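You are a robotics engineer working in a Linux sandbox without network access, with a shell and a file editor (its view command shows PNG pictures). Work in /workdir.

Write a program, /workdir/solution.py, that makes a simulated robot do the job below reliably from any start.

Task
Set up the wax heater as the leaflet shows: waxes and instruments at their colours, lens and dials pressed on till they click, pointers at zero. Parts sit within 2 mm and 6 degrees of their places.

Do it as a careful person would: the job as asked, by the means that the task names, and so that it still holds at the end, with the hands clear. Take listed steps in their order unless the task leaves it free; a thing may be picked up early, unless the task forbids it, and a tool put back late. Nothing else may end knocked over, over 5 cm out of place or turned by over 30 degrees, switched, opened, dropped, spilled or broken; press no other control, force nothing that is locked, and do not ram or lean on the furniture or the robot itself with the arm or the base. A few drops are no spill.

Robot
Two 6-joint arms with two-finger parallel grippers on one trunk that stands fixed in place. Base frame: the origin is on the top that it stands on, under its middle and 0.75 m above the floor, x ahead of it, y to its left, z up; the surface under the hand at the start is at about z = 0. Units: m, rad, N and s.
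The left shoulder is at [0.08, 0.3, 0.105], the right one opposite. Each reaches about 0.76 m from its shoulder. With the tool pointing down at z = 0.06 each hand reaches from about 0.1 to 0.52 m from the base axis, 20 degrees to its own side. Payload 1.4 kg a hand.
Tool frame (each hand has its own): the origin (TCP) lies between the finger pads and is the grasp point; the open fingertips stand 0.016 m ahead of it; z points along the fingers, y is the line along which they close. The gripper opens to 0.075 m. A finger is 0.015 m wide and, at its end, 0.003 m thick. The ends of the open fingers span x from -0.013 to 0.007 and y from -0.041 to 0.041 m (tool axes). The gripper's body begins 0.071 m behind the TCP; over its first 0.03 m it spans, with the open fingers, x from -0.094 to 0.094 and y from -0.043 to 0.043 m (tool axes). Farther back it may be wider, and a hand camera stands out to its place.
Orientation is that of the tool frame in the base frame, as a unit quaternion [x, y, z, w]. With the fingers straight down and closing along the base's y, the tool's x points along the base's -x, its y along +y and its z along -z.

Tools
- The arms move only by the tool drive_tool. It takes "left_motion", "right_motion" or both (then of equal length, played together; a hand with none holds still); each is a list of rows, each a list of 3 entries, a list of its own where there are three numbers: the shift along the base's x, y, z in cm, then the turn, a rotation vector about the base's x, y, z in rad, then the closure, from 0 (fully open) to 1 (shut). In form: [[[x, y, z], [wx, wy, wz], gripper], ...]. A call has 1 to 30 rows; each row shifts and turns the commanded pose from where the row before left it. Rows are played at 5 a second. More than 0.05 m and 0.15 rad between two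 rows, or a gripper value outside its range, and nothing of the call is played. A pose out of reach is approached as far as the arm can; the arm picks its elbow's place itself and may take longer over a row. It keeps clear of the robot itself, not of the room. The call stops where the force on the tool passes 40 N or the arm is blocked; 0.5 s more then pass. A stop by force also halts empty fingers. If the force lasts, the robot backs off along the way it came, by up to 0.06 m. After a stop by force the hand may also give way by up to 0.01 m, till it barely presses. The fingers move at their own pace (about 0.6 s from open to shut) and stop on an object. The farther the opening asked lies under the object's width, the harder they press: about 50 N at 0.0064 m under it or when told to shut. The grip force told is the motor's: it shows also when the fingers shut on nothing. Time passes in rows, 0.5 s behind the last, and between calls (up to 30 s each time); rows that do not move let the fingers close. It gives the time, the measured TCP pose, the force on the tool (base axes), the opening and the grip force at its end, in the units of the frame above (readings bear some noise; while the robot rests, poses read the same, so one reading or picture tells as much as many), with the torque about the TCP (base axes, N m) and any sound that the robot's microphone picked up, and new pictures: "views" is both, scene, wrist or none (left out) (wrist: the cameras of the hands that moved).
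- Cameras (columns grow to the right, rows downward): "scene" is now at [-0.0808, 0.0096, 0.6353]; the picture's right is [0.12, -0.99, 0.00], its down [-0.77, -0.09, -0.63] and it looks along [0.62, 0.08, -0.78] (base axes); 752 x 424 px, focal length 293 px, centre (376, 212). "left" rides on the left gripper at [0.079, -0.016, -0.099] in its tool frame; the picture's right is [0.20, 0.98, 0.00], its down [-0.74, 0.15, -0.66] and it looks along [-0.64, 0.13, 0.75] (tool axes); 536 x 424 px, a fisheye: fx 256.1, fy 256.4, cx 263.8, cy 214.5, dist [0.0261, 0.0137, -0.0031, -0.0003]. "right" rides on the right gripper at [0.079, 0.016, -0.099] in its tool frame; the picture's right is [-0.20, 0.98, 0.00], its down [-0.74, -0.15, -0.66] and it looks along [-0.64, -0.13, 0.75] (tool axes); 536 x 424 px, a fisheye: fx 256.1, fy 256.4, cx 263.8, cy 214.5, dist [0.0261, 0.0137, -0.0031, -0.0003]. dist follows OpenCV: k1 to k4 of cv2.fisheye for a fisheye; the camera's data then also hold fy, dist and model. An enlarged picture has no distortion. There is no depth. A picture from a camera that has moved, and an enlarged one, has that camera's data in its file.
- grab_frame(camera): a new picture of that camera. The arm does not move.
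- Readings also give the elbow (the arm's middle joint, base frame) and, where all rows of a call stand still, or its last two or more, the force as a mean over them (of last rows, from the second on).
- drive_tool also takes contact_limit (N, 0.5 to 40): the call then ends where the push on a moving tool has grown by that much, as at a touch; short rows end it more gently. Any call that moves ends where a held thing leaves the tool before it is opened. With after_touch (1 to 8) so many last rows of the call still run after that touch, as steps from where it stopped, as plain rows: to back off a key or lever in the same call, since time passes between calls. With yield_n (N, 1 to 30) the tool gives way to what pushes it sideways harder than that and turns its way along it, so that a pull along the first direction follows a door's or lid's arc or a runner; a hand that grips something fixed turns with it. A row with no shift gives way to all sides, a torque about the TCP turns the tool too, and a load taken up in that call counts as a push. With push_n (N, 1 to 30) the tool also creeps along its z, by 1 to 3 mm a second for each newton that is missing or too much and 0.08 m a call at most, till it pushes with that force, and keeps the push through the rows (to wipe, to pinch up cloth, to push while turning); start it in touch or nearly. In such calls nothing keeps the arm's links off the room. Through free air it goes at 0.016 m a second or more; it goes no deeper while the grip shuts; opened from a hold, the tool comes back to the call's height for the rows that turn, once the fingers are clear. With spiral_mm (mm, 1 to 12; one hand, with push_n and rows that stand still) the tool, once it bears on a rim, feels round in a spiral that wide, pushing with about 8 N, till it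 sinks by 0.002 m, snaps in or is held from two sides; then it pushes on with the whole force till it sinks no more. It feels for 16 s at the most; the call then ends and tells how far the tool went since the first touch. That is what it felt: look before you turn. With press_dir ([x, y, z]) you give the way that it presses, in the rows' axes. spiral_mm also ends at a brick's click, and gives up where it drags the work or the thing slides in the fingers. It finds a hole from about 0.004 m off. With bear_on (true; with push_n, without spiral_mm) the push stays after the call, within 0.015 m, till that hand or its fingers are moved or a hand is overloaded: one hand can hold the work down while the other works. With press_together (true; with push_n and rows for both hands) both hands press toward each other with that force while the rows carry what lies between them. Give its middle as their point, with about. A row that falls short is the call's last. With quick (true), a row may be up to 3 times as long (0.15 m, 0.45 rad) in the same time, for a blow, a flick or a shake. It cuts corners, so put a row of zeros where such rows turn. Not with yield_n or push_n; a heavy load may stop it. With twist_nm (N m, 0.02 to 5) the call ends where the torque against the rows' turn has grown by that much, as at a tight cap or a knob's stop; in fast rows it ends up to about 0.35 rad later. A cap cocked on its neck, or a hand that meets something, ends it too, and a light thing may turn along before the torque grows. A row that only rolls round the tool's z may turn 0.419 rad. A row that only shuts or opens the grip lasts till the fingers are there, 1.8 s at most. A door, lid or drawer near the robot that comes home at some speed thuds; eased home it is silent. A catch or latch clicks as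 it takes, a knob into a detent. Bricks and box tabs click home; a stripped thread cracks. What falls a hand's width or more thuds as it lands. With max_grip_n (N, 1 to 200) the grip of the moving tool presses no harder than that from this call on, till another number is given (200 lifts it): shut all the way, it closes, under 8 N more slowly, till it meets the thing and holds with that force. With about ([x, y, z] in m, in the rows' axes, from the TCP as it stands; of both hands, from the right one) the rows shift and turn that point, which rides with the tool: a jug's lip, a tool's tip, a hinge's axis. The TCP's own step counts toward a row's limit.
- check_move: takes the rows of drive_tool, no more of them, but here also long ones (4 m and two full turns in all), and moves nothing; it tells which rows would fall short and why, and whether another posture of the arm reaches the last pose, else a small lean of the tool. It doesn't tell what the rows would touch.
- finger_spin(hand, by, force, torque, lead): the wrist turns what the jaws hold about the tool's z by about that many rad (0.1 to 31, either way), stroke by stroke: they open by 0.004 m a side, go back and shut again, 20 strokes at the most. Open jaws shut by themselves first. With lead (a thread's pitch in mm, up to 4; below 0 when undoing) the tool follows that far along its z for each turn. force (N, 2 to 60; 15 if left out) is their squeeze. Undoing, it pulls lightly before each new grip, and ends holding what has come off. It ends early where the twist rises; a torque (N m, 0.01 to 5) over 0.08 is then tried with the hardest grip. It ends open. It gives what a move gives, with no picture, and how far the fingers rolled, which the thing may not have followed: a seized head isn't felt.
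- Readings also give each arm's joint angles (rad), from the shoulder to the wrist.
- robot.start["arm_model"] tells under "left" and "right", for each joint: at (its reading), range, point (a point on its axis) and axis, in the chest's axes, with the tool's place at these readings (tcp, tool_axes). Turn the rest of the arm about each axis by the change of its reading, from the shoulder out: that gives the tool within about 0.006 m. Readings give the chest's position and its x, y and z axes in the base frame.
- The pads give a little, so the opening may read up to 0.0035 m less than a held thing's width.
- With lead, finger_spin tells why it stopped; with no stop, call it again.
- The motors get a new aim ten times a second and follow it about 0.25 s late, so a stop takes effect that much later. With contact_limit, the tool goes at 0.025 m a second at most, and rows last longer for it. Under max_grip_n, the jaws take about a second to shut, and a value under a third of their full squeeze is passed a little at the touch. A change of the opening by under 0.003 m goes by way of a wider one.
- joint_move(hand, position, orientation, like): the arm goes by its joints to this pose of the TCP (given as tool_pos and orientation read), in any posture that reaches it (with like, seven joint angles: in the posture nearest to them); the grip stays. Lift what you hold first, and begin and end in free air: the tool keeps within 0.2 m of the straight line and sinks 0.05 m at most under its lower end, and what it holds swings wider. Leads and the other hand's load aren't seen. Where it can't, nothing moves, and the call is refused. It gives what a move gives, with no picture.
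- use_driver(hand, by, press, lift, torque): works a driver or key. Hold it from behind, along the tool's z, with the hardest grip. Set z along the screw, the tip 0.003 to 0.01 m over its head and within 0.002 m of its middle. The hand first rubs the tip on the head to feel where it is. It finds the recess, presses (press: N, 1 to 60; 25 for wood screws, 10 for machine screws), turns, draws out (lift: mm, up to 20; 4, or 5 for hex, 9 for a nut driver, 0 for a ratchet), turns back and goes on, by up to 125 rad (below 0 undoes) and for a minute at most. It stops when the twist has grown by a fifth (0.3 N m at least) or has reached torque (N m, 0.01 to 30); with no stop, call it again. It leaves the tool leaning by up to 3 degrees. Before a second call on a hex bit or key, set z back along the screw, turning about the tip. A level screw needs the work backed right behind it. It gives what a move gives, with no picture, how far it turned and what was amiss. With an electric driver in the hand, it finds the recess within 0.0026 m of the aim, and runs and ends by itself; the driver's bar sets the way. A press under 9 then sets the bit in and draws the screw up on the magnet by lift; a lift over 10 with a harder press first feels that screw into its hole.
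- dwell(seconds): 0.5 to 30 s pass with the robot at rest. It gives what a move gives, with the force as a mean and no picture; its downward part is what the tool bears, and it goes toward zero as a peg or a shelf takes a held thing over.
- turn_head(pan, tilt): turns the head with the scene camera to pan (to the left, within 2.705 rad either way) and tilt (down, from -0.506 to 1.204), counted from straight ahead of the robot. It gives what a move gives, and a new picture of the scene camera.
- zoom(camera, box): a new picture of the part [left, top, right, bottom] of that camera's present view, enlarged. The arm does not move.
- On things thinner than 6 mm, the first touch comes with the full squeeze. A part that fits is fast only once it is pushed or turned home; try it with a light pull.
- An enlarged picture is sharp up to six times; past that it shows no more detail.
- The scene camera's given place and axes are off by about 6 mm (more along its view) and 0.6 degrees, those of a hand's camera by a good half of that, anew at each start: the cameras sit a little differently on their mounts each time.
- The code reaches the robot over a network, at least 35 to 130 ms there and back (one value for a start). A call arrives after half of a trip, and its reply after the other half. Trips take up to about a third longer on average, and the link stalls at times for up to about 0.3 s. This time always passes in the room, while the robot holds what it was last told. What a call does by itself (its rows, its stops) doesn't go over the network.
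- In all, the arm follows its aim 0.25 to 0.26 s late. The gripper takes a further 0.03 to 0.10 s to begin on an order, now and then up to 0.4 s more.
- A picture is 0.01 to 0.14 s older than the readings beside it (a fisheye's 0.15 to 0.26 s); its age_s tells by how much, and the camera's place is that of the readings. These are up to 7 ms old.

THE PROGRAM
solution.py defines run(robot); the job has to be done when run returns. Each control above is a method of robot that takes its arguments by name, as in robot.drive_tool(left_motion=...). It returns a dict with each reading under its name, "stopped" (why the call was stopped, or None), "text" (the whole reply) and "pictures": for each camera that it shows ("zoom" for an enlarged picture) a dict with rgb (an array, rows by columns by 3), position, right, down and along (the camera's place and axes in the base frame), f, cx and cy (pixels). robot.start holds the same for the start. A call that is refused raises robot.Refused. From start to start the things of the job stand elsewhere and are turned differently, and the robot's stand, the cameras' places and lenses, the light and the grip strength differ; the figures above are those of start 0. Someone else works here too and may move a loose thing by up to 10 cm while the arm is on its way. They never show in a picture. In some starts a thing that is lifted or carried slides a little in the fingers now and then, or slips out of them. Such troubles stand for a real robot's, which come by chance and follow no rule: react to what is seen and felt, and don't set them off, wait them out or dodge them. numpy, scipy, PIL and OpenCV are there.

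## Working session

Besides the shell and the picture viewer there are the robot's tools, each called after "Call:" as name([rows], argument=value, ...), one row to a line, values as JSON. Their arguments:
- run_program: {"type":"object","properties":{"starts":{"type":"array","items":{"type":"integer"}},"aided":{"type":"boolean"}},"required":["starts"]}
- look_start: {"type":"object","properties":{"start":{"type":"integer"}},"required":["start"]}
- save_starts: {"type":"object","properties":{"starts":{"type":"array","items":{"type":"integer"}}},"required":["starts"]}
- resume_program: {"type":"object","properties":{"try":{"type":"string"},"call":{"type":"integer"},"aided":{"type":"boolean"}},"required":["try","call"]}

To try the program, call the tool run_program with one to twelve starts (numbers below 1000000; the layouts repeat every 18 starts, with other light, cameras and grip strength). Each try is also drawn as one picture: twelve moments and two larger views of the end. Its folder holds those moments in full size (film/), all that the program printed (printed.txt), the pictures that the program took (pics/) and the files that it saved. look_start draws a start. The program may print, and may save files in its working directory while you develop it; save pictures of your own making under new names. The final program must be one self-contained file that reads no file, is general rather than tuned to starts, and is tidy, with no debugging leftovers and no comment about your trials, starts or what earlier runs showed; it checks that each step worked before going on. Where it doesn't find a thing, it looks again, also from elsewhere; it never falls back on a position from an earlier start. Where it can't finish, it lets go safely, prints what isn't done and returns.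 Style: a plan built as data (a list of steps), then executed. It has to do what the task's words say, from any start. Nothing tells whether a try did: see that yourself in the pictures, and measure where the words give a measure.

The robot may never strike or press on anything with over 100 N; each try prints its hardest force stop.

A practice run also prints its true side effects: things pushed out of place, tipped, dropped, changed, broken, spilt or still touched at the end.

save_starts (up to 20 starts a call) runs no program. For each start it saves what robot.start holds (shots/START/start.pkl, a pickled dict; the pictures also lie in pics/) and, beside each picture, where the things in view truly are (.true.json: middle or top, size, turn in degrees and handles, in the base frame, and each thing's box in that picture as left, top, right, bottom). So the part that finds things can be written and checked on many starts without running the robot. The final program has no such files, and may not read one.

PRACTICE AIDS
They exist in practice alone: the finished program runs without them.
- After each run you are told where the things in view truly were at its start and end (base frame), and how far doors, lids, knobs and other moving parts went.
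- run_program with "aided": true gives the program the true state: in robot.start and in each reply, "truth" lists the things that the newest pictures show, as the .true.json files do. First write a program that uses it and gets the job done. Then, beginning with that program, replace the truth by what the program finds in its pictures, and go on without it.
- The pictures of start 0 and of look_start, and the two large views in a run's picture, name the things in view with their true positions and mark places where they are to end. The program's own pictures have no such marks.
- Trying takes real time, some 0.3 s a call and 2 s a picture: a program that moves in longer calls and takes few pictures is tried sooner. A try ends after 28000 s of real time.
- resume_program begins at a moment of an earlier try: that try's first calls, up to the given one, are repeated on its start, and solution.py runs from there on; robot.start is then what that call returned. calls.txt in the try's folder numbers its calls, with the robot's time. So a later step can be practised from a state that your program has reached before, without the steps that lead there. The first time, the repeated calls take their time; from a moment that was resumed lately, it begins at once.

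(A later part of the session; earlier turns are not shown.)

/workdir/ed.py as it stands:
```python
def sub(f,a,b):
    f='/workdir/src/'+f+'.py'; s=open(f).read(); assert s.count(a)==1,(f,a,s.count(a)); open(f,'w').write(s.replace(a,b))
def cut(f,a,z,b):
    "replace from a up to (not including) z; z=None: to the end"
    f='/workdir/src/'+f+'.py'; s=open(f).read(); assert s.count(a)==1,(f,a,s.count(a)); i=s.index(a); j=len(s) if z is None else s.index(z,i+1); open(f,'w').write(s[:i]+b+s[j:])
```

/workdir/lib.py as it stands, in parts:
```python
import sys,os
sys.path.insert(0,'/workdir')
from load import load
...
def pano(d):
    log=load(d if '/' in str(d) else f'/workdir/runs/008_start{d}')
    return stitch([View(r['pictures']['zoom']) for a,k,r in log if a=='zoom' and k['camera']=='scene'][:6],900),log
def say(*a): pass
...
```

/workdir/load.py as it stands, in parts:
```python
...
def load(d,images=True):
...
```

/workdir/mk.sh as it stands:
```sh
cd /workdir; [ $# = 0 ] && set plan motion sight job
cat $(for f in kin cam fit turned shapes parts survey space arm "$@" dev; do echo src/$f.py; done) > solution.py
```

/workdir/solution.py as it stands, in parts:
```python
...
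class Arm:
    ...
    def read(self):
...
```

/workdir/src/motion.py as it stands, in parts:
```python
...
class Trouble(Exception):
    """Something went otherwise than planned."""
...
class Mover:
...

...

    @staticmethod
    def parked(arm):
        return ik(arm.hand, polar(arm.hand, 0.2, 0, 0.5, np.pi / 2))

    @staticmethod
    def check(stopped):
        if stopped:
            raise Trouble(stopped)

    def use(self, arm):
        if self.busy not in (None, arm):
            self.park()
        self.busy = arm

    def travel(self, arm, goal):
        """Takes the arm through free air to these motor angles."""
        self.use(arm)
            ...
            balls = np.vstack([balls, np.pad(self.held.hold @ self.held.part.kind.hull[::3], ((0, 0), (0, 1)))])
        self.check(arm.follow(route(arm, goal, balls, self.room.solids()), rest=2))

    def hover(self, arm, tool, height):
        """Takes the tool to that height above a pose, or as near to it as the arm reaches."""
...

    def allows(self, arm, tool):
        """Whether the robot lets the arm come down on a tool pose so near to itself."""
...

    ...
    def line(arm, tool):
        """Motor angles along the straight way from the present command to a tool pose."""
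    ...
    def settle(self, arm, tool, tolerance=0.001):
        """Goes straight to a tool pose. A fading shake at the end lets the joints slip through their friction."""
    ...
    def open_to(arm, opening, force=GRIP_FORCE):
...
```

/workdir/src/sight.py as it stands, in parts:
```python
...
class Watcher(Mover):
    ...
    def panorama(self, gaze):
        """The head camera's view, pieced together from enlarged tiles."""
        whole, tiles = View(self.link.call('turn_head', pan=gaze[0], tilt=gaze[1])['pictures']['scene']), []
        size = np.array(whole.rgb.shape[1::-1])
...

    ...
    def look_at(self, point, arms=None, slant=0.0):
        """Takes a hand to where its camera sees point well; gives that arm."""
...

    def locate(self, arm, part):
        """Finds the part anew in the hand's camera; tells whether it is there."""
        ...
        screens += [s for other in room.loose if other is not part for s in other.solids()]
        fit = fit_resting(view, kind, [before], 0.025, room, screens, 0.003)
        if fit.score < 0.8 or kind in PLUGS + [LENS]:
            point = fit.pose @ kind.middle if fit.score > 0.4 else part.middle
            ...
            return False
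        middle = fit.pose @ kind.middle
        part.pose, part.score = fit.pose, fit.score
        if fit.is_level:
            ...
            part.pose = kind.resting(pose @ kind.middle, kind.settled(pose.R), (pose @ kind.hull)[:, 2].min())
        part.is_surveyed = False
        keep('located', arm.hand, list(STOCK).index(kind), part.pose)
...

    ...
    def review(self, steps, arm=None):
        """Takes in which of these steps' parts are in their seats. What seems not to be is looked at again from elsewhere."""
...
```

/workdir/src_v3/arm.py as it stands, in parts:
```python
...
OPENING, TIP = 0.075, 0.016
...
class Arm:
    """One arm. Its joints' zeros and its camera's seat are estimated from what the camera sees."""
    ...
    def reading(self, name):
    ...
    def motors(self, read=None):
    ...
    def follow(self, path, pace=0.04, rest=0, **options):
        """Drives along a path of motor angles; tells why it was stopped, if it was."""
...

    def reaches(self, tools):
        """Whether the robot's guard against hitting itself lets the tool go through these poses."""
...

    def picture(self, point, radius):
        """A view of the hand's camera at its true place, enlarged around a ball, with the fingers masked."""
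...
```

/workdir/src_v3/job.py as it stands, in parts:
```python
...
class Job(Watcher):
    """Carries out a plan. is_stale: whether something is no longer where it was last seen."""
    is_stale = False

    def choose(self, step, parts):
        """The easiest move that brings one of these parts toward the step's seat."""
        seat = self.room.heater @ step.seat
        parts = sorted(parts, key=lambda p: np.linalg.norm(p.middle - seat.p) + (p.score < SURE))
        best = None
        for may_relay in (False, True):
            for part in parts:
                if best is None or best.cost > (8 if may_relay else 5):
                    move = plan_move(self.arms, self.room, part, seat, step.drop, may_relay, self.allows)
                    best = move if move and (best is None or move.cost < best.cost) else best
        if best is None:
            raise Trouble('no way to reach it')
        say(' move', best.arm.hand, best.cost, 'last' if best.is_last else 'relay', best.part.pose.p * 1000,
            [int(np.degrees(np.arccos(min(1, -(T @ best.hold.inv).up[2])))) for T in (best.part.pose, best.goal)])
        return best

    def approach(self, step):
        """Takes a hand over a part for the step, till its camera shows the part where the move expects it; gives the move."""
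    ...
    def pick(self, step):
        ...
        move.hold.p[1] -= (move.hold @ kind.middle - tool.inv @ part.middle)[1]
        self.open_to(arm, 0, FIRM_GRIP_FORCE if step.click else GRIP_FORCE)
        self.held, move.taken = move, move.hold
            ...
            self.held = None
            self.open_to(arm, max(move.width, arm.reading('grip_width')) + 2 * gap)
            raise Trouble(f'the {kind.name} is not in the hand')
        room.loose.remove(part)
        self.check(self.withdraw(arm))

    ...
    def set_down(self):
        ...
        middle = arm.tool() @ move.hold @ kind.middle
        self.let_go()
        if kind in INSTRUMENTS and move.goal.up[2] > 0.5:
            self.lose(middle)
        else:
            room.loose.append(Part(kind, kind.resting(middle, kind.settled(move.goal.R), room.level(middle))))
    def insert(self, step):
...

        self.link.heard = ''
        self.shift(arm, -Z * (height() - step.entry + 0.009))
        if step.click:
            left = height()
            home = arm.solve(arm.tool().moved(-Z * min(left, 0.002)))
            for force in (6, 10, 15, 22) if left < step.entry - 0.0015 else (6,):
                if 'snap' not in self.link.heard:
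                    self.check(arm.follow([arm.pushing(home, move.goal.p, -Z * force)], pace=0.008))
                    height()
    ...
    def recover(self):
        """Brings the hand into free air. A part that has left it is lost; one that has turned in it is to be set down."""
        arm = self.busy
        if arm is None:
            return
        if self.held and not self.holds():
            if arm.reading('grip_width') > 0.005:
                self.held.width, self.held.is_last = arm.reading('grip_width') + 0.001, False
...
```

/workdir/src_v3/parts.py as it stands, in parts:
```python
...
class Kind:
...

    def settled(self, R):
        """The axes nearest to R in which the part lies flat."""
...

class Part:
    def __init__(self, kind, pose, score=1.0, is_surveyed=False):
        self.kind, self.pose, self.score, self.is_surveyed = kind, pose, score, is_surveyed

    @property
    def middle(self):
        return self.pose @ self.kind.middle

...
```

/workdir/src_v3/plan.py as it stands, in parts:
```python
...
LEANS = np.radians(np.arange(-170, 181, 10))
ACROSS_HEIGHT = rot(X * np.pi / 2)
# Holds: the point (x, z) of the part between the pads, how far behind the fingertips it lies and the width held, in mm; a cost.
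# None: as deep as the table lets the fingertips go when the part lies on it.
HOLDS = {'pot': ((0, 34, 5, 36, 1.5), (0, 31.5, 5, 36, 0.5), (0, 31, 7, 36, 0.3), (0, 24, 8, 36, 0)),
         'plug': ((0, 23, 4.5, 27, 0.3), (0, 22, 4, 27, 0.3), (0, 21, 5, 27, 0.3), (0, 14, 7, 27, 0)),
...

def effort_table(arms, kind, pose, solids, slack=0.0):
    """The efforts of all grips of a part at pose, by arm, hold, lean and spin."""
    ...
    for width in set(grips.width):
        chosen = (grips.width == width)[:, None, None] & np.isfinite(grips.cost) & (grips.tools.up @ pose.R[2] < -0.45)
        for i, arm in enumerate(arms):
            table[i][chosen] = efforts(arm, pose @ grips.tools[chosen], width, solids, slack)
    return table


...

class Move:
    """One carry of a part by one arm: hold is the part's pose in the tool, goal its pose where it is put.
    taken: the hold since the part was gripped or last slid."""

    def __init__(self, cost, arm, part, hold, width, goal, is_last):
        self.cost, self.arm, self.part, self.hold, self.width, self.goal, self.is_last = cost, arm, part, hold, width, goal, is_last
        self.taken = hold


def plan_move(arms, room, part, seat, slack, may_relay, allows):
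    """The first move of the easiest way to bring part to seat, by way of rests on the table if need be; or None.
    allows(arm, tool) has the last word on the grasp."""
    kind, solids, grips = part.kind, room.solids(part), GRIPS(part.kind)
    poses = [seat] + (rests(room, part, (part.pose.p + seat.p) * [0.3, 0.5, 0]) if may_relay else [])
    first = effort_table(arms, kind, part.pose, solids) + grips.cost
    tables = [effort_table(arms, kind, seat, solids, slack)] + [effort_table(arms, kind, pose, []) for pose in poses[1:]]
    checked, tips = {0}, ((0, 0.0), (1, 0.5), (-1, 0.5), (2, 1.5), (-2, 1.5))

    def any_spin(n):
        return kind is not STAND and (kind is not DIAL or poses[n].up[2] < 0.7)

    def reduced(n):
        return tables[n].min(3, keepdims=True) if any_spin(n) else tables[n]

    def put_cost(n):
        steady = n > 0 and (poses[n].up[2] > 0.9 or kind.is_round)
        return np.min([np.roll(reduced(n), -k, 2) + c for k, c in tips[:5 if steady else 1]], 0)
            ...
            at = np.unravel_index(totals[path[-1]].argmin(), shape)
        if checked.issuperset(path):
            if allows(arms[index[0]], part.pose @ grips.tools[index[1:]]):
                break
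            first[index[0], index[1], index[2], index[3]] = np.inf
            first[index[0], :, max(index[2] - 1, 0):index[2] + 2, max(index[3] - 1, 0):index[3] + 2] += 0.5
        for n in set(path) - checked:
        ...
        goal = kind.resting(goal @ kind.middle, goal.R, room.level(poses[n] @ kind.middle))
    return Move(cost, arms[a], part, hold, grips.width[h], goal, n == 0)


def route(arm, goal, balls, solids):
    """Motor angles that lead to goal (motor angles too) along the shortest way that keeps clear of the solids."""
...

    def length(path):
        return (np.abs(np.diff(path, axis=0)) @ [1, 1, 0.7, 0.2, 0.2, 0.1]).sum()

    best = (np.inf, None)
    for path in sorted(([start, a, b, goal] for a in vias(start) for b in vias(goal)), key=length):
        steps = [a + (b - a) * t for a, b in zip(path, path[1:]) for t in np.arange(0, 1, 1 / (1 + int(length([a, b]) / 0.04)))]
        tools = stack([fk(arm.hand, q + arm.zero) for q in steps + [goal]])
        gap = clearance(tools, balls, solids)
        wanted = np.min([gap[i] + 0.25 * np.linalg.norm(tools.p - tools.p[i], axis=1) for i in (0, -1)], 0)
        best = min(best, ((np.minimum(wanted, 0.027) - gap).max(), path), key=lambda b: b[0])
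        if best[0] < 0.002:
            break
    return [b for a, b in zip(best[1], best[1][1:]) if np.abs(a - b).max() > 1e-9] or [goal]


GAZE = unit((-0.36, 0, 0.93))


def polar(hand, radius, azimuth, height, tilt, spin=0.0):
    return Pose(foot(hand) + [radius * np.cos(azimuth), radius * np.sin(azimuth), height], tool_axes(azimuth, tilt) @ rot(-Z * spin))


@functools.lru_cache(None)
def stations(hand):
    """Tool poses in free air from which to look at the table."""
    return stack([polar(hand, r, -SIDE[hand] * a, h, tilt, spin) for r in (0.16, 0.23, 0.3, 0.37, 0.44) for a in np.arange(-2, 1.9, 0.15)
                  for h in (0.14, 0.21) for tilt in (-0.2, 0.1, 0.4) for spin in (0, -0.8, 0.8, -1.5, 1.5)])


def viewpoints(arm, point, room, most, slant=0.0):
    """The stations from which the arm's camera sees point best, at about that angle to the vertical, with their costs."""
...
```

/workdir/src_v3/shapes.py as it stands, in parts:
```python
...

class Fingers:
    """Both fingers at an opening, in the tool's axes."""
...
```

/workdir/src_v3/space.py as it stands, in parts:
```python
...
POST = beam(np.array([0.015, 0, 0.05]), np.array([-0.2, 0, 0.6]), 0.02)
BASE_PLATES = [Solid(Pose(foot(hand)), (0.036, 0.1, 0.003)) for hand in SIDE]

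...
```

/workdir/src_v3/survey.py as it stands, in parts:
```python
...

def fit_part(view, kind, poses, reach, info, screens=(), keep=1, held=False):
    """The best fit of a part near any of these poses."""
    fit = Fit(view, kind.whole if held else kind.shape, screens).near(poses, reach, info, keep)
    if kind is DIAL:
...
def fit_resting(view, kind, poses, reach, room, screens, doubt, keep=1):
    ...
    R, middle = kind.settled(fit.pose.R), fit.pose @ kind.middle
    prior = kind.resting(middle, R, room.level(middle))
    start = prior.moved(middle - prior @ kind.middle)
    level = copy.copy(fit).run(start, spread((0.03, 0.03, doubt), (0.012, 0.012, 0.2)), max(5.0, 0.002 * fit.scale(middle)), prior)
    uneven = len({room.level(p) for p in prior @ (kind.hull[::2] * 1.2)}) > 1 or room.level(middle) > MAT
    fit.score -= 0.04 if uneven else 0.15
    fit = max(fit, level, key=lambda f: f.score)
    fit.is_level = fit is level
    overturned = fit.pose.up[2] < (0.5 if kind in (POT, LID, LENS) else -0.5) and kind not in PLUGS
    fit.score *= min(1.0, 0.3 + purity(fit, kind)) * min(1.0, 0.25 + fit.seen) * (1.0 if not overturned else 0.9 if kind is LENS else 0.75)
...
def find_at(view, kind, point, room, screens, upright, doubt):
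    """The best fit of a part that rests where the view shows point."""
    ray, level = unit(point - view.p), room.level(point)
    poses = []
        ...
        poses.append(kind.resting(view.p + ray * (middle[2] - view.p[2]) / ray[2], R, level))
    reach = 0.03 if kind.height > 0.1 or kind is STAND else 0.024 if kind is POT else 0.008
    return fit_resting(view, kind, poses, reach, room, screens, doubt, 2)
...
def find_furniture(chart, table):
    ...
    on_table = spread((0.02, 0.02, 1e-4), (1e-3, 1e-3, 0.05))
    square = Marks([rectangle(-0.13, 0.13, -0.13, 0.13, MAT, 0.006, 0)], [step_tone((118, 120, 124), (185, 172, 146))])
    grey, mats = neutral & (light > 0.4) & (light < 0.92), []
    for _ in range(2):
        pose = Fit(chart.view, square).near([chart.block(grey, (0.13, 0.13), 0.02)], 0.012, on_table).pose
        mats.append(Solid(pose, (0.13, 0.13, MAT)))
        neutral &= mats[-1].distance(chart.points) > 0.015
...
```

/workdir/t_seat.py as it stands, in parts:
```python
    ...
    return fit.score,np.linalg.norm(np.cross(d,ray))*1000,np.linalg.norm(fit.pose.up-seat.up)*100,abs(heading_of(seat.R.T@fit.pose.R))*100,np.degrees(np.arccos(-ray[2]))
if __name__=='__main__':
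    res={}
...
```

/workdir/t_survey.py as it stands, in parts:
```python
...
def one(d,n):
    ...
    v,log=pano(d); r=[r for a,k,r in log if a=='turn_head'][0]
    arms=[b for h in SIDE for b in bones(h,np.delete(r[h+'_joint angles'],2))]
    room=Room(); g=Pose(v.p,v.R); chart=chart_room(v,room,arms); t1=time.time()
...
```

```bash
cd /workdir; cat > /tmp/e.py <<'E'
import sys; sys.path.insert(0,'/workdir')
from ed import *
# ---- mats and levels
sub('shapes',"class Fingers:",'''class MatShape(Lofted):
    """A mat's outline, as far as it lies within reach of a point."""
    tones = [step_tone((118, 120, 124), (185, 172, 146))]

    def __init__(self, point=Z * 0, reach=1.0):
        super().__init__([(z, -130, 130, -130, 130) for z in (0, 8)], 0.002)
        self.point, self.reach = point, reach

    def edges(self, eye):
        rows = super().edges(eye)
        return rows[np.linalg.norm(rows[:, :3] - self.point, axis=1) < self.reach]


class Fingers:''')
sub('survey',"""    square = Marks([rectangle(-0.13, 0.13, -0.13, 0.13, MAT, 0.006, 0)], [step_tone((118, 120, 124), (185, 172, 146))])
""","")
sub('survey',"""Fit(chart.view, square).near([chart.block(grey, (0.13, 0.13), 0.02)], 0.012, on_table).pose
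        mats.append(Solid(pose, (0.13, 0.13, MAT)))""","""Fit(chart.view, MatShape()).near([chart.block(grey, (0.13, 0.13), 0.02)], 0.012, on_table).pose
        mats.append(Solid(flat(pose), (0.13, 0.13, MAT)))""")
sub('parts',"    def settled(self, R):",'''    def seen_resting(self, eye, point, R, level):
        """The same, with its middle on the line from an eye through point."""
        height = (self.resting(point, R, level) @ self.middle)[2]
        return self.resting(eye + (point - eye) * (height - eye[2]) / (point[2] - eye[2]), R, level)

    def settled(self, R):''')
sub('survey',"""    prior = kind.resting(middle, R, room.level(middle))
    start = prior.moved(middle - prior @ kind.middle)
    level = copy.copy(fit).run(start, spread((0.03, 0.03, doubt), (0.012, 0.012, 0.2)), max(5.0, 0.002 * fit.scale(middle)), prior)
    uneven = len({room.level(p) for p in prior @ (kind.hull[::2] * 1.2)}) > 1 or room.level(middle) > MAT
    fit.score -= 0.04 if uneven else 0.15
    fit = max(fit, level, key=lambda f: f.score)
    fit.is_level = fit is level
""","""    under = room.level(middle if room.level(middle) > MAT else kind.seen_resting(view.p, middle, R, MAT) @ kind.middle)
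    prior = kind.seen_resting(view.p, middle, R, under)
    start = prior.moved(middle - prior @ kind.middle)
    level = copy.copy(fit).run(start, spread((0.03, 0.03, doubt), (0.012, 0.012, 0.2)), max(5.0, 0.002 * fit.scale(middle)), prior)
    lowest = min(room.level(p) for p in circle(prior @ kind.middle, 0.002 + 2 * doubt, 6, 0)[:, :3])
    is_uneven = under > MAT or any(room.level(p) > lowest for p in prior @ (kind.hull[::2] * 1.2))
    fit.score -= 0.04 if is_uneven else 0.2
    fit = max(fit, level, key=lambda f: f.score)
    fit.is_level = fit is level
    fit.under = under if fit.is_level else min((room.level(p) for p in fit.pose @ kind.hull[::2]))
""")
cut('survey',"    ray, level = unit(point - view.p), room.level(point)","    reach = 0.03 if kind.height","""    poses = [kind.seen_resting(view.p, point, R, room.level(point)) for R in kind.attitudes(upright)]
""")
sub('sight',"    def locate(self, arm, part):",'''    def see_mats(self, view, point, screens):
        """Sets the edges of the mats near point right by this view."""
        for mat in self.room.mats:
            fit = Fit(view, MatShape(mat.pose.inv @ point, 0.06), screens)
            fit.run(mat.pose, spread((0.008, 0.008, 1e-4), (1e-3, 1e-3, 0.005)), 0.014 * fit.scale(point))
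            if fit.score > 0.6:
                say('  mat', fit.score, fit.pose.minus(mat.pose) * 1000)
                mat.pose = flat(fit.pose)

    def locate(self, arm, part):''')
sub('sight',"""        fit = fit_resting(view, kind, [before], 0.025, room, screens, 0.003)
""","""        self.see_mats(view, part.middle, screens + part.solids())
        fit = fit_resting(view, kind, [before], 0.025, room, screens, 0.003)
""")
cut('sight',"        middle = fit.pose @ kind.middle\n        part.pose, part.score","        part.is_surveyed = False","""        pose, middle = fit.pose, fit.pose @ kind.middle
        if fit.is_level:
            across = 0.004 if part.is_surveyed and np.linalg.norm(middle - before @ kind.middle) < 0.015 else 1
            known = kind.resting(before @ kind.middle if across < 1 else middle, kind.settled(pose.R), fit.under)
            pose = arm.learn(fit, known, spread((across, across, 0.001), (0.02, 0.02, 1)))
        if fit.is_level or (pose @ kind.hull)[:, 2].min() < fit.under + 0.006 < DECK:
            pose = kind.seen_resting(view.p, pose @ kind.middle, kind.settled(pose.R) if fit.is_level else pose.R, fit.under)
        part.pose, part.score = pose, fit.score
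        self.see_mats(view, part.middle, screens + part.solids())
""")
sub('parts',"""class Part:
    def __init__(self, kind, pose, score=1.0, is_surveyed=False):
        self.kind, self.pose, self.score, self.is_surveyed = kind, pose, score, is_surveyed
""",'''class Part:
    """A loose part. is_surveyed: whether the head's camera was the last to see it; failures: moves that did not lift it."""

    def __init__(self, kind, pose, score=1.0):
        self.kind, self.pose, self.score = kind, pose, score
        self.is_surveyed, self.failures = False, []
''')
# ---- planning
sub('plan',"def effort_table(arms, kind, pose, solids, slack=0.0):","def effort_table(arms, kind, pose, solids, slack=0.0, give=0.0):")
sub('plan',"""(grips.tools.up @ pose.R[2] < -0.45)
        for i, arm in enumerate(arms):
            table[i][chosen] = efforts(arm, pose @ grips.tools[chosen], width, solids, slack)
    return table
""",'''(grips.tools.up @ pose.R[2] < -0.4)
        for i, arm in enumerate(arms):
            table[i][chosen] = efforts(arm, pose @ grips.tools[chosen], width, solids, slack, give)
    return table


def skewed_table(arms, part, solids, skew):
    """The same for wide open fingers that come down askew, and turn the part as they shut."""
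    grips = GRIPS(part.kind)
    straight = part.pose @ grips.tools
    tools, table = straight @ skew, np.full((len(arms), *grips.cost.shape), np.inf)
    chosen = np.isfinite(grips.cost) & (np.abs(tools.R - straight.R)[..., 2, 1] < 0.3) & (tools.up[..., 2] < -0.4)
    for i, arm in enumerate(arms):
        table[i][chosen] = efforts(arm, tools[chosen], WIDE_SPAN, solids + part.solids(), give=0.001)
    return table + 2 + 8 * np.arccos(skew.R[1, 1])
''')
sub('plan',"ACROSS_HEIGHT = rot(X * np.pi / 2)\n","""ACROSS_HEIGHT = rot(X * np.pi / 2)
WIDE_SPAN, PADS = 0.062, Pose(Z * 0.009)
SKEWS = [PADS.moved(Z * 0, rot(Y * b) @ X * a) @ PADS.inv for a in (0.25, 0.5, 0.75) for b in np.arange(12) * np.pi / 6]
""")
cut('plan',"class Move:","    checked, tips =",'''class Move:
    """One carry of a part by one arm. grasp: the tool's pose on the part before the fingers shut, and span what they straddle;
    hold: the part's pose in the tool, and width what they hold; taken: the hold since it was gripped or last slid;
    goal: the part's pose where it is put; is_last: whether that is its seat."""

    def __init__(self, cost, arm, part, grasp, span, hold, width, goal, is_last):
        self.cost, self.arm, self.part, self.grasp, self.span = cost, arm, part, grasp, span
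        self.hold, self.taken, self.width, self.goal, self.is_last = hold, hold, width, goal, is_last

    @property
    def tool(self):
        return self.part.pose @ self.grasp


def plan_move(arms, room, part, seat, slack, licence, allows):
    """The first move of the easiest way to bring part to seat, or None. With a licence of 1 the way may lead over rests on
    the table; with 2 it may also be tight and begin askew. allows(arm, tool) has the last word on the grasp."""
    kind, solids, grips, give = part.kind, room.solids(part), GRIPS(part.kind), 0.001 * (licence > 1)
    poses = [seat] + (rests(room, part, (part.pose.p + seat.p) * [0.3, 0.5, 0]) if licence else [])
    skews = [Pose(Z * 0)] + SKEWS * (licence > 1)
    starts = np.array([effort_table(arms, kind, part.pose, solids, 0, give)] + [skewed_table(arms, part, solids, s) for s in skews[1:]])
    first = starts.min(0) + grips.cost
    for failed in part.failures:
        first[arms.index(failed.arm)] += 3 * ((grips.tools.R * failed.hold.R.T).sum((-1, -2)) > 2.8)
    tables = [effort_table(arms, kind, seat, solids, slack, give)] + [effort_table(arms, kind, pose, []) for pose in poses[1:]]
''')
sub('plan',"""        if checked.issuperset(path):
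            if allows(arms[index[0]], part.pose @ grips.tools[index[1:]]):
                break""","""        if checked.issuperset(path):
            skew = starts[(slice(None), *index)].argmin()
            grasp = grips.tools[index[1:]] @ skews[skew]
            if allows(arms[index[0]], part.pose @ grasp):
                break""")
sub('plan',"return Move(cost, arms[a], part, hold, grips.width[h], goal, n == 0)","return Move(cost, arms[a], part, grasp, WIDE_SPAN if skew else grips.width[h], hold, grips.width[h], goal, n == 0)")
cut('plan',"def route(arm, goal, balls, solids):","GAZE =",'''def length(path):
    return (np.abs(np.diff(path, axis=0)) @ [1, 1, 0.7, 0.2, 0.2, 0.1]).sum()


def tools_along(arm, path):
    steps = [a + (b - a) * t for a, b in zip(path, path[1:]) for t in np.arange(0, 1, 1 / (1 + int(length([a, b]) / 0.04)))]
    return stack([fk(arm.hand, q + arm.zero) for q in steps + [path[-1]]])


def vias(arm, q):
    """Postures by which to leave or reach motor angles q: first straight above it, then more and more in the open."""
    home = ik(arm.hand, Pose(foot(arm.hand) + [0.24, 0, 0.24], tool_axes(0, 0.5)))
    lifted = [q - [0, min(back, q[1] - LOW[1] - 0.1), 0, 0, 0, 0] for back in (0, 0.1, 0.22, 0.45)]
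    return lifted + [q + t * (home - q) * [0, 1, 1, 1, 1, 0] for t in (0.3, 0.6, 1)]


def route(arm, goal, balls, solids, least=0):
    """The shortest path of motor angles to goal that keeps clear of the solids, by vias no earlier than the least."""
    start, best = arm.motors(), (np.inf, None)
    for path in sorted(([start, a, b, goal] for a in vias(arm, start)[least:] for b in vias(arm, goal)[least:]), key=length):
        tools = tools_along(arm, path)
        gap = clearance(tools, balls, solids)
        wanted = np.min([gap[i] + 0.25 * np.linalg.norm(tools.p - tools.p[i], axis=1) for i in (0, -1)], 0)
        best = min(best, ((np.minimum(wanted, 0.027) - gap).max(), path), key=lambda b: b[0])
        if best[0] < 0.002:
            break
    return [b for a, b in zip(best[1], best[1][1:]) if np.abs(a - b).max() > 1e-9] or [goal]


''')
sub('space',"BASE_PLATES =","COLUMNS = [Solid(Pose(foot(hand)), (0.052, 0.052, 0.28), True) for hand in SIDE] + [BASES[-1], POST]\nBASE_PLATES =")
cut('arm',"    def reaches(self, tools):","    def picture(",'''    def reaches(self, path):
        """Whether the robot's guard against hitting itself lets the arm follow a path of motor angles."""
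        path = [self.motors(self.command), *path]
        counts = [np.abs(b - a).max() for a, b in zip(path, path[1:])]
        counts = [1 + int(count / max(0.12, sum(counts) / (30 - len(path)))) for count in counts]
        poses = [self.command] + [fk(self.hand, q) for a, b, n in zip(path, path[1:], counts) for q in np.linspace(a, b, n + 1)[1:]]
        rows = [[(d[:3] * 100).tolist(), d[3:].tolist(), self.closure] for d in (b.minus(a) for a, b in zip(poses, poses[1:]))]
        return 'fall short' not in self.link.call('check_move', **{self.hand + '_motion': rows})['text']

''')
sub('motion',"""        self.check(arm.follow(route(arm, goal, balls, self.room.solids()), rest=2))
""","""        for least in (0, 4, 5, 6):
            path = route(arm, goal, balls, self.room.solids(), least)
            if not self.is_near(arm, tools_along(arm, [arm.motors()] + path)) or arm.reaches(path):
                return self.check(arm.follow(path, rest=2))
        raise Trouble('no way there')
""")
cut('motion',"    def allows(self, arm, tool):","    @staticmethod\n    def line",'''    @staticmethod
    def is_near(arm, tools):
        """Whether the hand comes near the robot itself at any of these poses."""
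        return clearance(tools, hand_balls(arm.hand, 0.05), COLUMNS, 0.055, False).min() < 0.055

    def allows(self, arm, tool, spare=0.006):
        """Whether the robot lets the arm come down on a tool pose, and on one by spare nearer to itself."""
        column = min(COLUMNS[:-1], key=lambda solid: solid.distance(tool.p))
        ways = stack([raised(tool, h).moved(unit((column.pose.p - tool.p) * [1, 1, 0]) * spare) for h in (RISE, 0.02, -0.002)])
        if not self.is_near(arm, ways):
            return True
        self.use(arm)
        goals = arm.solve(ways)
        return joint_margin(goals).min() > -0.03 and arm.reaches([vias(arm, arm.motors())[-1], vias(arm, goals[0])[-1], *goals])

''')
# ---- job
cut('job',"        best = None\n        for may_relay","        say(' move'","""        best = None
        for licence, good_enough in enumerate((5, 8, 20)):
            for part in parts:
                if best is None or best.cost > good_enough:
                    move = plan_move(self.arms, self.room, part, seat, step.drop, licence, self.allows)
                    best = move if move and (best is None or move.cost < best.cost) else best
        if best is None:
            return None
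""")
sub('job',"""best.part.pose.p * 1000,
            [int(np.degrees(np.arccos(min(1, -(T @ best.hold.inv).up[2])))) for T in (best.part.pose, best.goal)])""","""best.part.pose.p * 1000, best.span * 1000, [int(np.degrees(np.arccos(min(1, -T.up[2])))) for T in (best.tool, best.goal @ best.hold.inv)])""")
sub('job','''"""The easiest move that brings one of these parts toward the step's seat."""''','''"""The easiest move that brings one of these parts toward the step's seat, or None."""''')
cut('job',"    def approach(self, step):","        self.open_to(arm, 0, FIRM",'''    def confirm(self, part, arms=None):
        """Looks at a part from the side; forgets it if it is not there."""
        if not self.locate(self.look_at(part.middle, arms, 0.5), part):
            self.room.loose.remove(part)
            self.room.ghosts.append(part)
            self.lose(part.middle)
            raise Trouble(f'no {part.kind.name} where it was seen')

    def approach(self, step):
        """Takes a hand over a part for the step, till its camera shows the part where the move expects it; gives the move."""
        room, kind = self.room, step.kind
        parts = [p for p in room.loose if p.kind is kind]
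        move = self.choose(step, parts)
        for _ in range(6):
            if move is None:
                for part in parts:
                    self.confirm(part)
                move = self.choose(step, parts)
            if move is None:
                self.lose(parts[0].middle)
                raise Trouble(f'no way to reach the {kind.name}')
            arm, part, before, self.attempt = move.arm, move.part, move.part.pose, move
            self.hover(arm, move.tool, rise_of(kind))
            if abs(arm.reading('grip_width') - min(move.span + 0.03, OPENING)) > 0.005:
                self.open_to(arm, move.span + 0.03)
            is_above = self.locate(arm, part)
            if not is_above:
                self.confirm(part, [arm])
            shift = np.linalg.norm(part.middle - before @ kind.middle) + 0.04 * np.linalg.norm(part.pose.minus(before)[3:])
            is_free = np.isfinite(efforts(arm, stack([move.tool]), move.span, room.solids(part), give=0.0015)[0])
            if shift > 0.015 or not (is_free and self.allows(arm, move.tool, 0)):
                move = self.choose(step, [part]) or self.choose(step, parts)
            elif shift < 0.006:
                if not is_above:
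                    self.hover(arm, move.tool, rise_of(kind))
                return move
        raise Trouble(f'the {kind.name} does not stay in place')

    def pick(self, step):
        move, room, kind = self.approach(step), self.room, step.kind
        arm, part, tool = move.arm, move.part, move.tool
        ways = stack([raised(tool, h) for h in (0, 0.015, 0.03)])
        room_left = {gap: clearance(ways, hand_balls(arm.hand, move.span + 2 * gap), room.solids(part)).min() for gap in (0.015, 0.009, GAP)}
        gap = next(g for g, left in room_left.items() if left > min(0.005, room_left[GAP] - 0.0003))
        if gap < 0.015:
            self.open_to(arm, move.span + 2 * gap)
        self.check(arm.follow(self.line(arm, raised(tool, rise_of(kind) - 0.015))))
        self.settle(arm, tool)
        move.hold = Pose((arm.tool().inv @ tool @ PADS.p - PADS.p) * [1, 0, 1]) @ move.hold
''')
sub('job',"""            self.open_to(arm, max(move.width, arm.reading('grip_width')) + 2 * gap)
            raise Trouble(f'the {kind.name} is not in the hand')
        room.loose.remove(part)
""","""            self.open_to(arm, max(move.span, arm.reading('grip_width')) + 2 * gap)
            raise Trouble(f'the {kind.name} is not in the hand')
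        room.loose.remove(part)
        self.attempt = None
""")
sub('job','''is_stale: whether something is no longer where it was last seen."""
    is_stale = False''','''is_stale: whether something is no longer where it was last seen; attempt: the move being begun."""
    is_stale, attempt = False, None''')
sub('job',"""        arm = self.busy
        if arm is None:""","""        arm = self.busy
        if self.attempt:
            self.attempt.part.failures.append(self.attempt)
            self.attempt = None
        if arm is None:""")
sub('job',"""                self.let_go()
                room.done.append(step)
                self.review([step], arm)
                return True""","""                self.link.heard = ''
                self.let_go()
                if step.click and 'pop' in self.link.heard:
                    room.loose.append(Part(step.kind, move.goal.moved(Z * step.entry)))
                else:
                    room.done.append(step)
                    self.review([step], arm)
                return True""")
sub('survey',"def fit_part(view, kind, poses, reach, info, screens=(), keep=1, held=False):","def fit_part(view, kind, poses, reach, info, screens=(), keep=1):")
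sub('survey',"kind.whole if held else kind.shape","kind.shape")
E
python3 /tmp/e.py; sed -n 1,66p src/kin.py | grep -n "import\|def \|class " ; grep -n "re\.\(search\|find\)" src/{arm,job,motion,sight,plan,survey}.py
cat > t_plan.py <<'E'
# offline planning on a run's survey tiles: t_plan.py RUNDIR...
from lib import *
import time,pickle
class FakeArm:
    def __init__(s,h): s.hand=h; s.zero=np.zeros(6)
    solve=Arm.solve
def room_of(d,fresh=False):
    d='runs/'+d; f='/tmp/room_%s.pkl'%d[5:]; ks=list(STOCK)
    log=load(d,False); i=[n for n,l in enumerate(log) if l[0]=='turn_head'][0]; r=log[i][2]; tiles=[]
    for a,k,q in log[i+1:i+7]:
        p=dict(q['pictures']['zoom']); p['rgb']=cv2.imread(p['file'])[:,:,::-1].copy(); tiles.append(View(p))
    v=stitch(tiles,900); arms=[b for h in SIDE for b in bones(h,np.delete(r[h+'_joint angles'],2))]
    room=Room(); chart_room(v,room,arms); room.view=v
    if fresh or not os.path.exists(f): pickle.dump([(ks.index(p.kind),p.pose.p,p.pose.R,p.score) for p in find_loose(v,room,STOCK,arms,0.001,(0.36,0),(0.38,0.9),False)],open(f,'wb'))
    room.loose=[Part(ks[k],Pose(p,R),s) for k,p,R,s in pickle.load(open(f,'rb'))]
    room.holders=[Solid(Pose([*p.pose.p[:2],MAT]),(0.009,0.009,0.018),True) for p in room.loose if p.kind in INSTRUMENTS]
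    return room
lean=lambda T:int(np.degrees(np.arccos(min(1,-T.up[2]))))
def job_of(room):
    j=Job.__new__(Job); j.arms=[FakeArm(h) for h in SIDE]; j.room=room; j.allows=lambda *a:True; return j
def chain_of(j,step,parts):
    o=step.kind.name[:4]; kind=step.kind; room=j.room
    for hop in range(5):
        m=j.choose(step,parts)
        if m is None: return o+' NONE'+str(parts[0].pose.p.round(2)),parts[0],99
        parts=[m.part]; worst=m.cost if hop==0 else worst
        o+=' %s%.0f(%d,%d%s)'%(m.arm.hand[0],m.cost,lean(m.tool),lean(m.goal@m.hold.inv),' skew%d'%np.degrees(np.arccos(min(1,(m.hold@m.grasp).R[1,1]))) if m.span>0.05 else '')
        if m.is_last: return o,m.part,worst
        m.part.pose=kind.resting(m.goal@kind.middle,kind.settled(m.goal.R),room.level(m.goal@kind.middle))
    return o+' LOOP',m.part,99
if __name__=='__main__':
  for d in sys.argv[2:]:
    room=room_of(d); j=job_of(room); out=[]; t0=time.time()
    for step in make_plan():
        c=[q for q in room.loose if q.kind is step.kind]
        if c:
            o,part,worst=chain_of(j,step,c); room.loose.remove(part); out+=[o]*int(worst>6)
        else: out.append('missing '+step.kind.name)
        room.done.append(step)
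    print(d,'%.0fs'%(time.time()-t0),'; '.join(out),flush=True)
E
(python3 py.py t_plan.py 008_start5 008_start7 008_start8 008_start2 > /tmp/o1 2>&1 & python3 py.py t_plan.py 008_start0 008_start1 008_start3 008_start4 008_start6 > /tmp/o2 2>&1; wait; cat /tmp/o1 /tmp/o2)
```

```text
1:import copy
2:import functools
3:import re
5:import cv2
6:import numpy as np
7:from scipy.spatial.transform import Rotation
19:def rot(v):
23:def rotvec(R):
27:def unit(v):
31:def wrap(a):
35:class Pose:
38:    def __init__(self, p, R=np.eye(3)):
41:    def __matmul__(self, other):
46:    def __getitem__(self, index):
50:    def inv(self):
54:    def up(self):
57:    def moved(self, shift, turn=(0, 0, 0)):
60:    def minus(self, other):
64:def stack(poses):
008_start5 14s missing pot; plug l9(41,50); plug l12(41,40) r2(10,10); lid l8(0,0) r2(0,0); stan r18(40,49) l5(40,50)
008_start7 13s plug r7(40,40); plug r11(40,50); plug l12(40,40) r8(50,40); lid l6(40,40); stan r22(46,30 skew42) r1(0,0)
008_start8 4s pot l7(48,50); plug l7(40,40); missing dial
008_start2 8s plug r12(41,40) r2(10,10); lid l6(39,40); lid l7(39,40)
008_start0 5s missing plug
008_start1 6s plug l8(0,0) r2(10,10); lid l8(49,50); missing lens
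008_start3 14s missing pot; plug l9(31,59); plug l10(40,50); plug l14(41,29) l13(29,50) r3(10,10); dial r6(13,40); stan r8(1,0) r3(29,29)
008_start4 5s missing pot
008_start6 5s lid l11(20,19) r2(10,10)
```

```bash
cd /workdir; sed -i '/^import re$/d' src/kin.py; sh mk.sh; python3 -m pyflakes solution.py 2>/dev/null | head; python3 -c "import ast;ast.parse(open('solution.py').read())"
```

```text
(no output)
```

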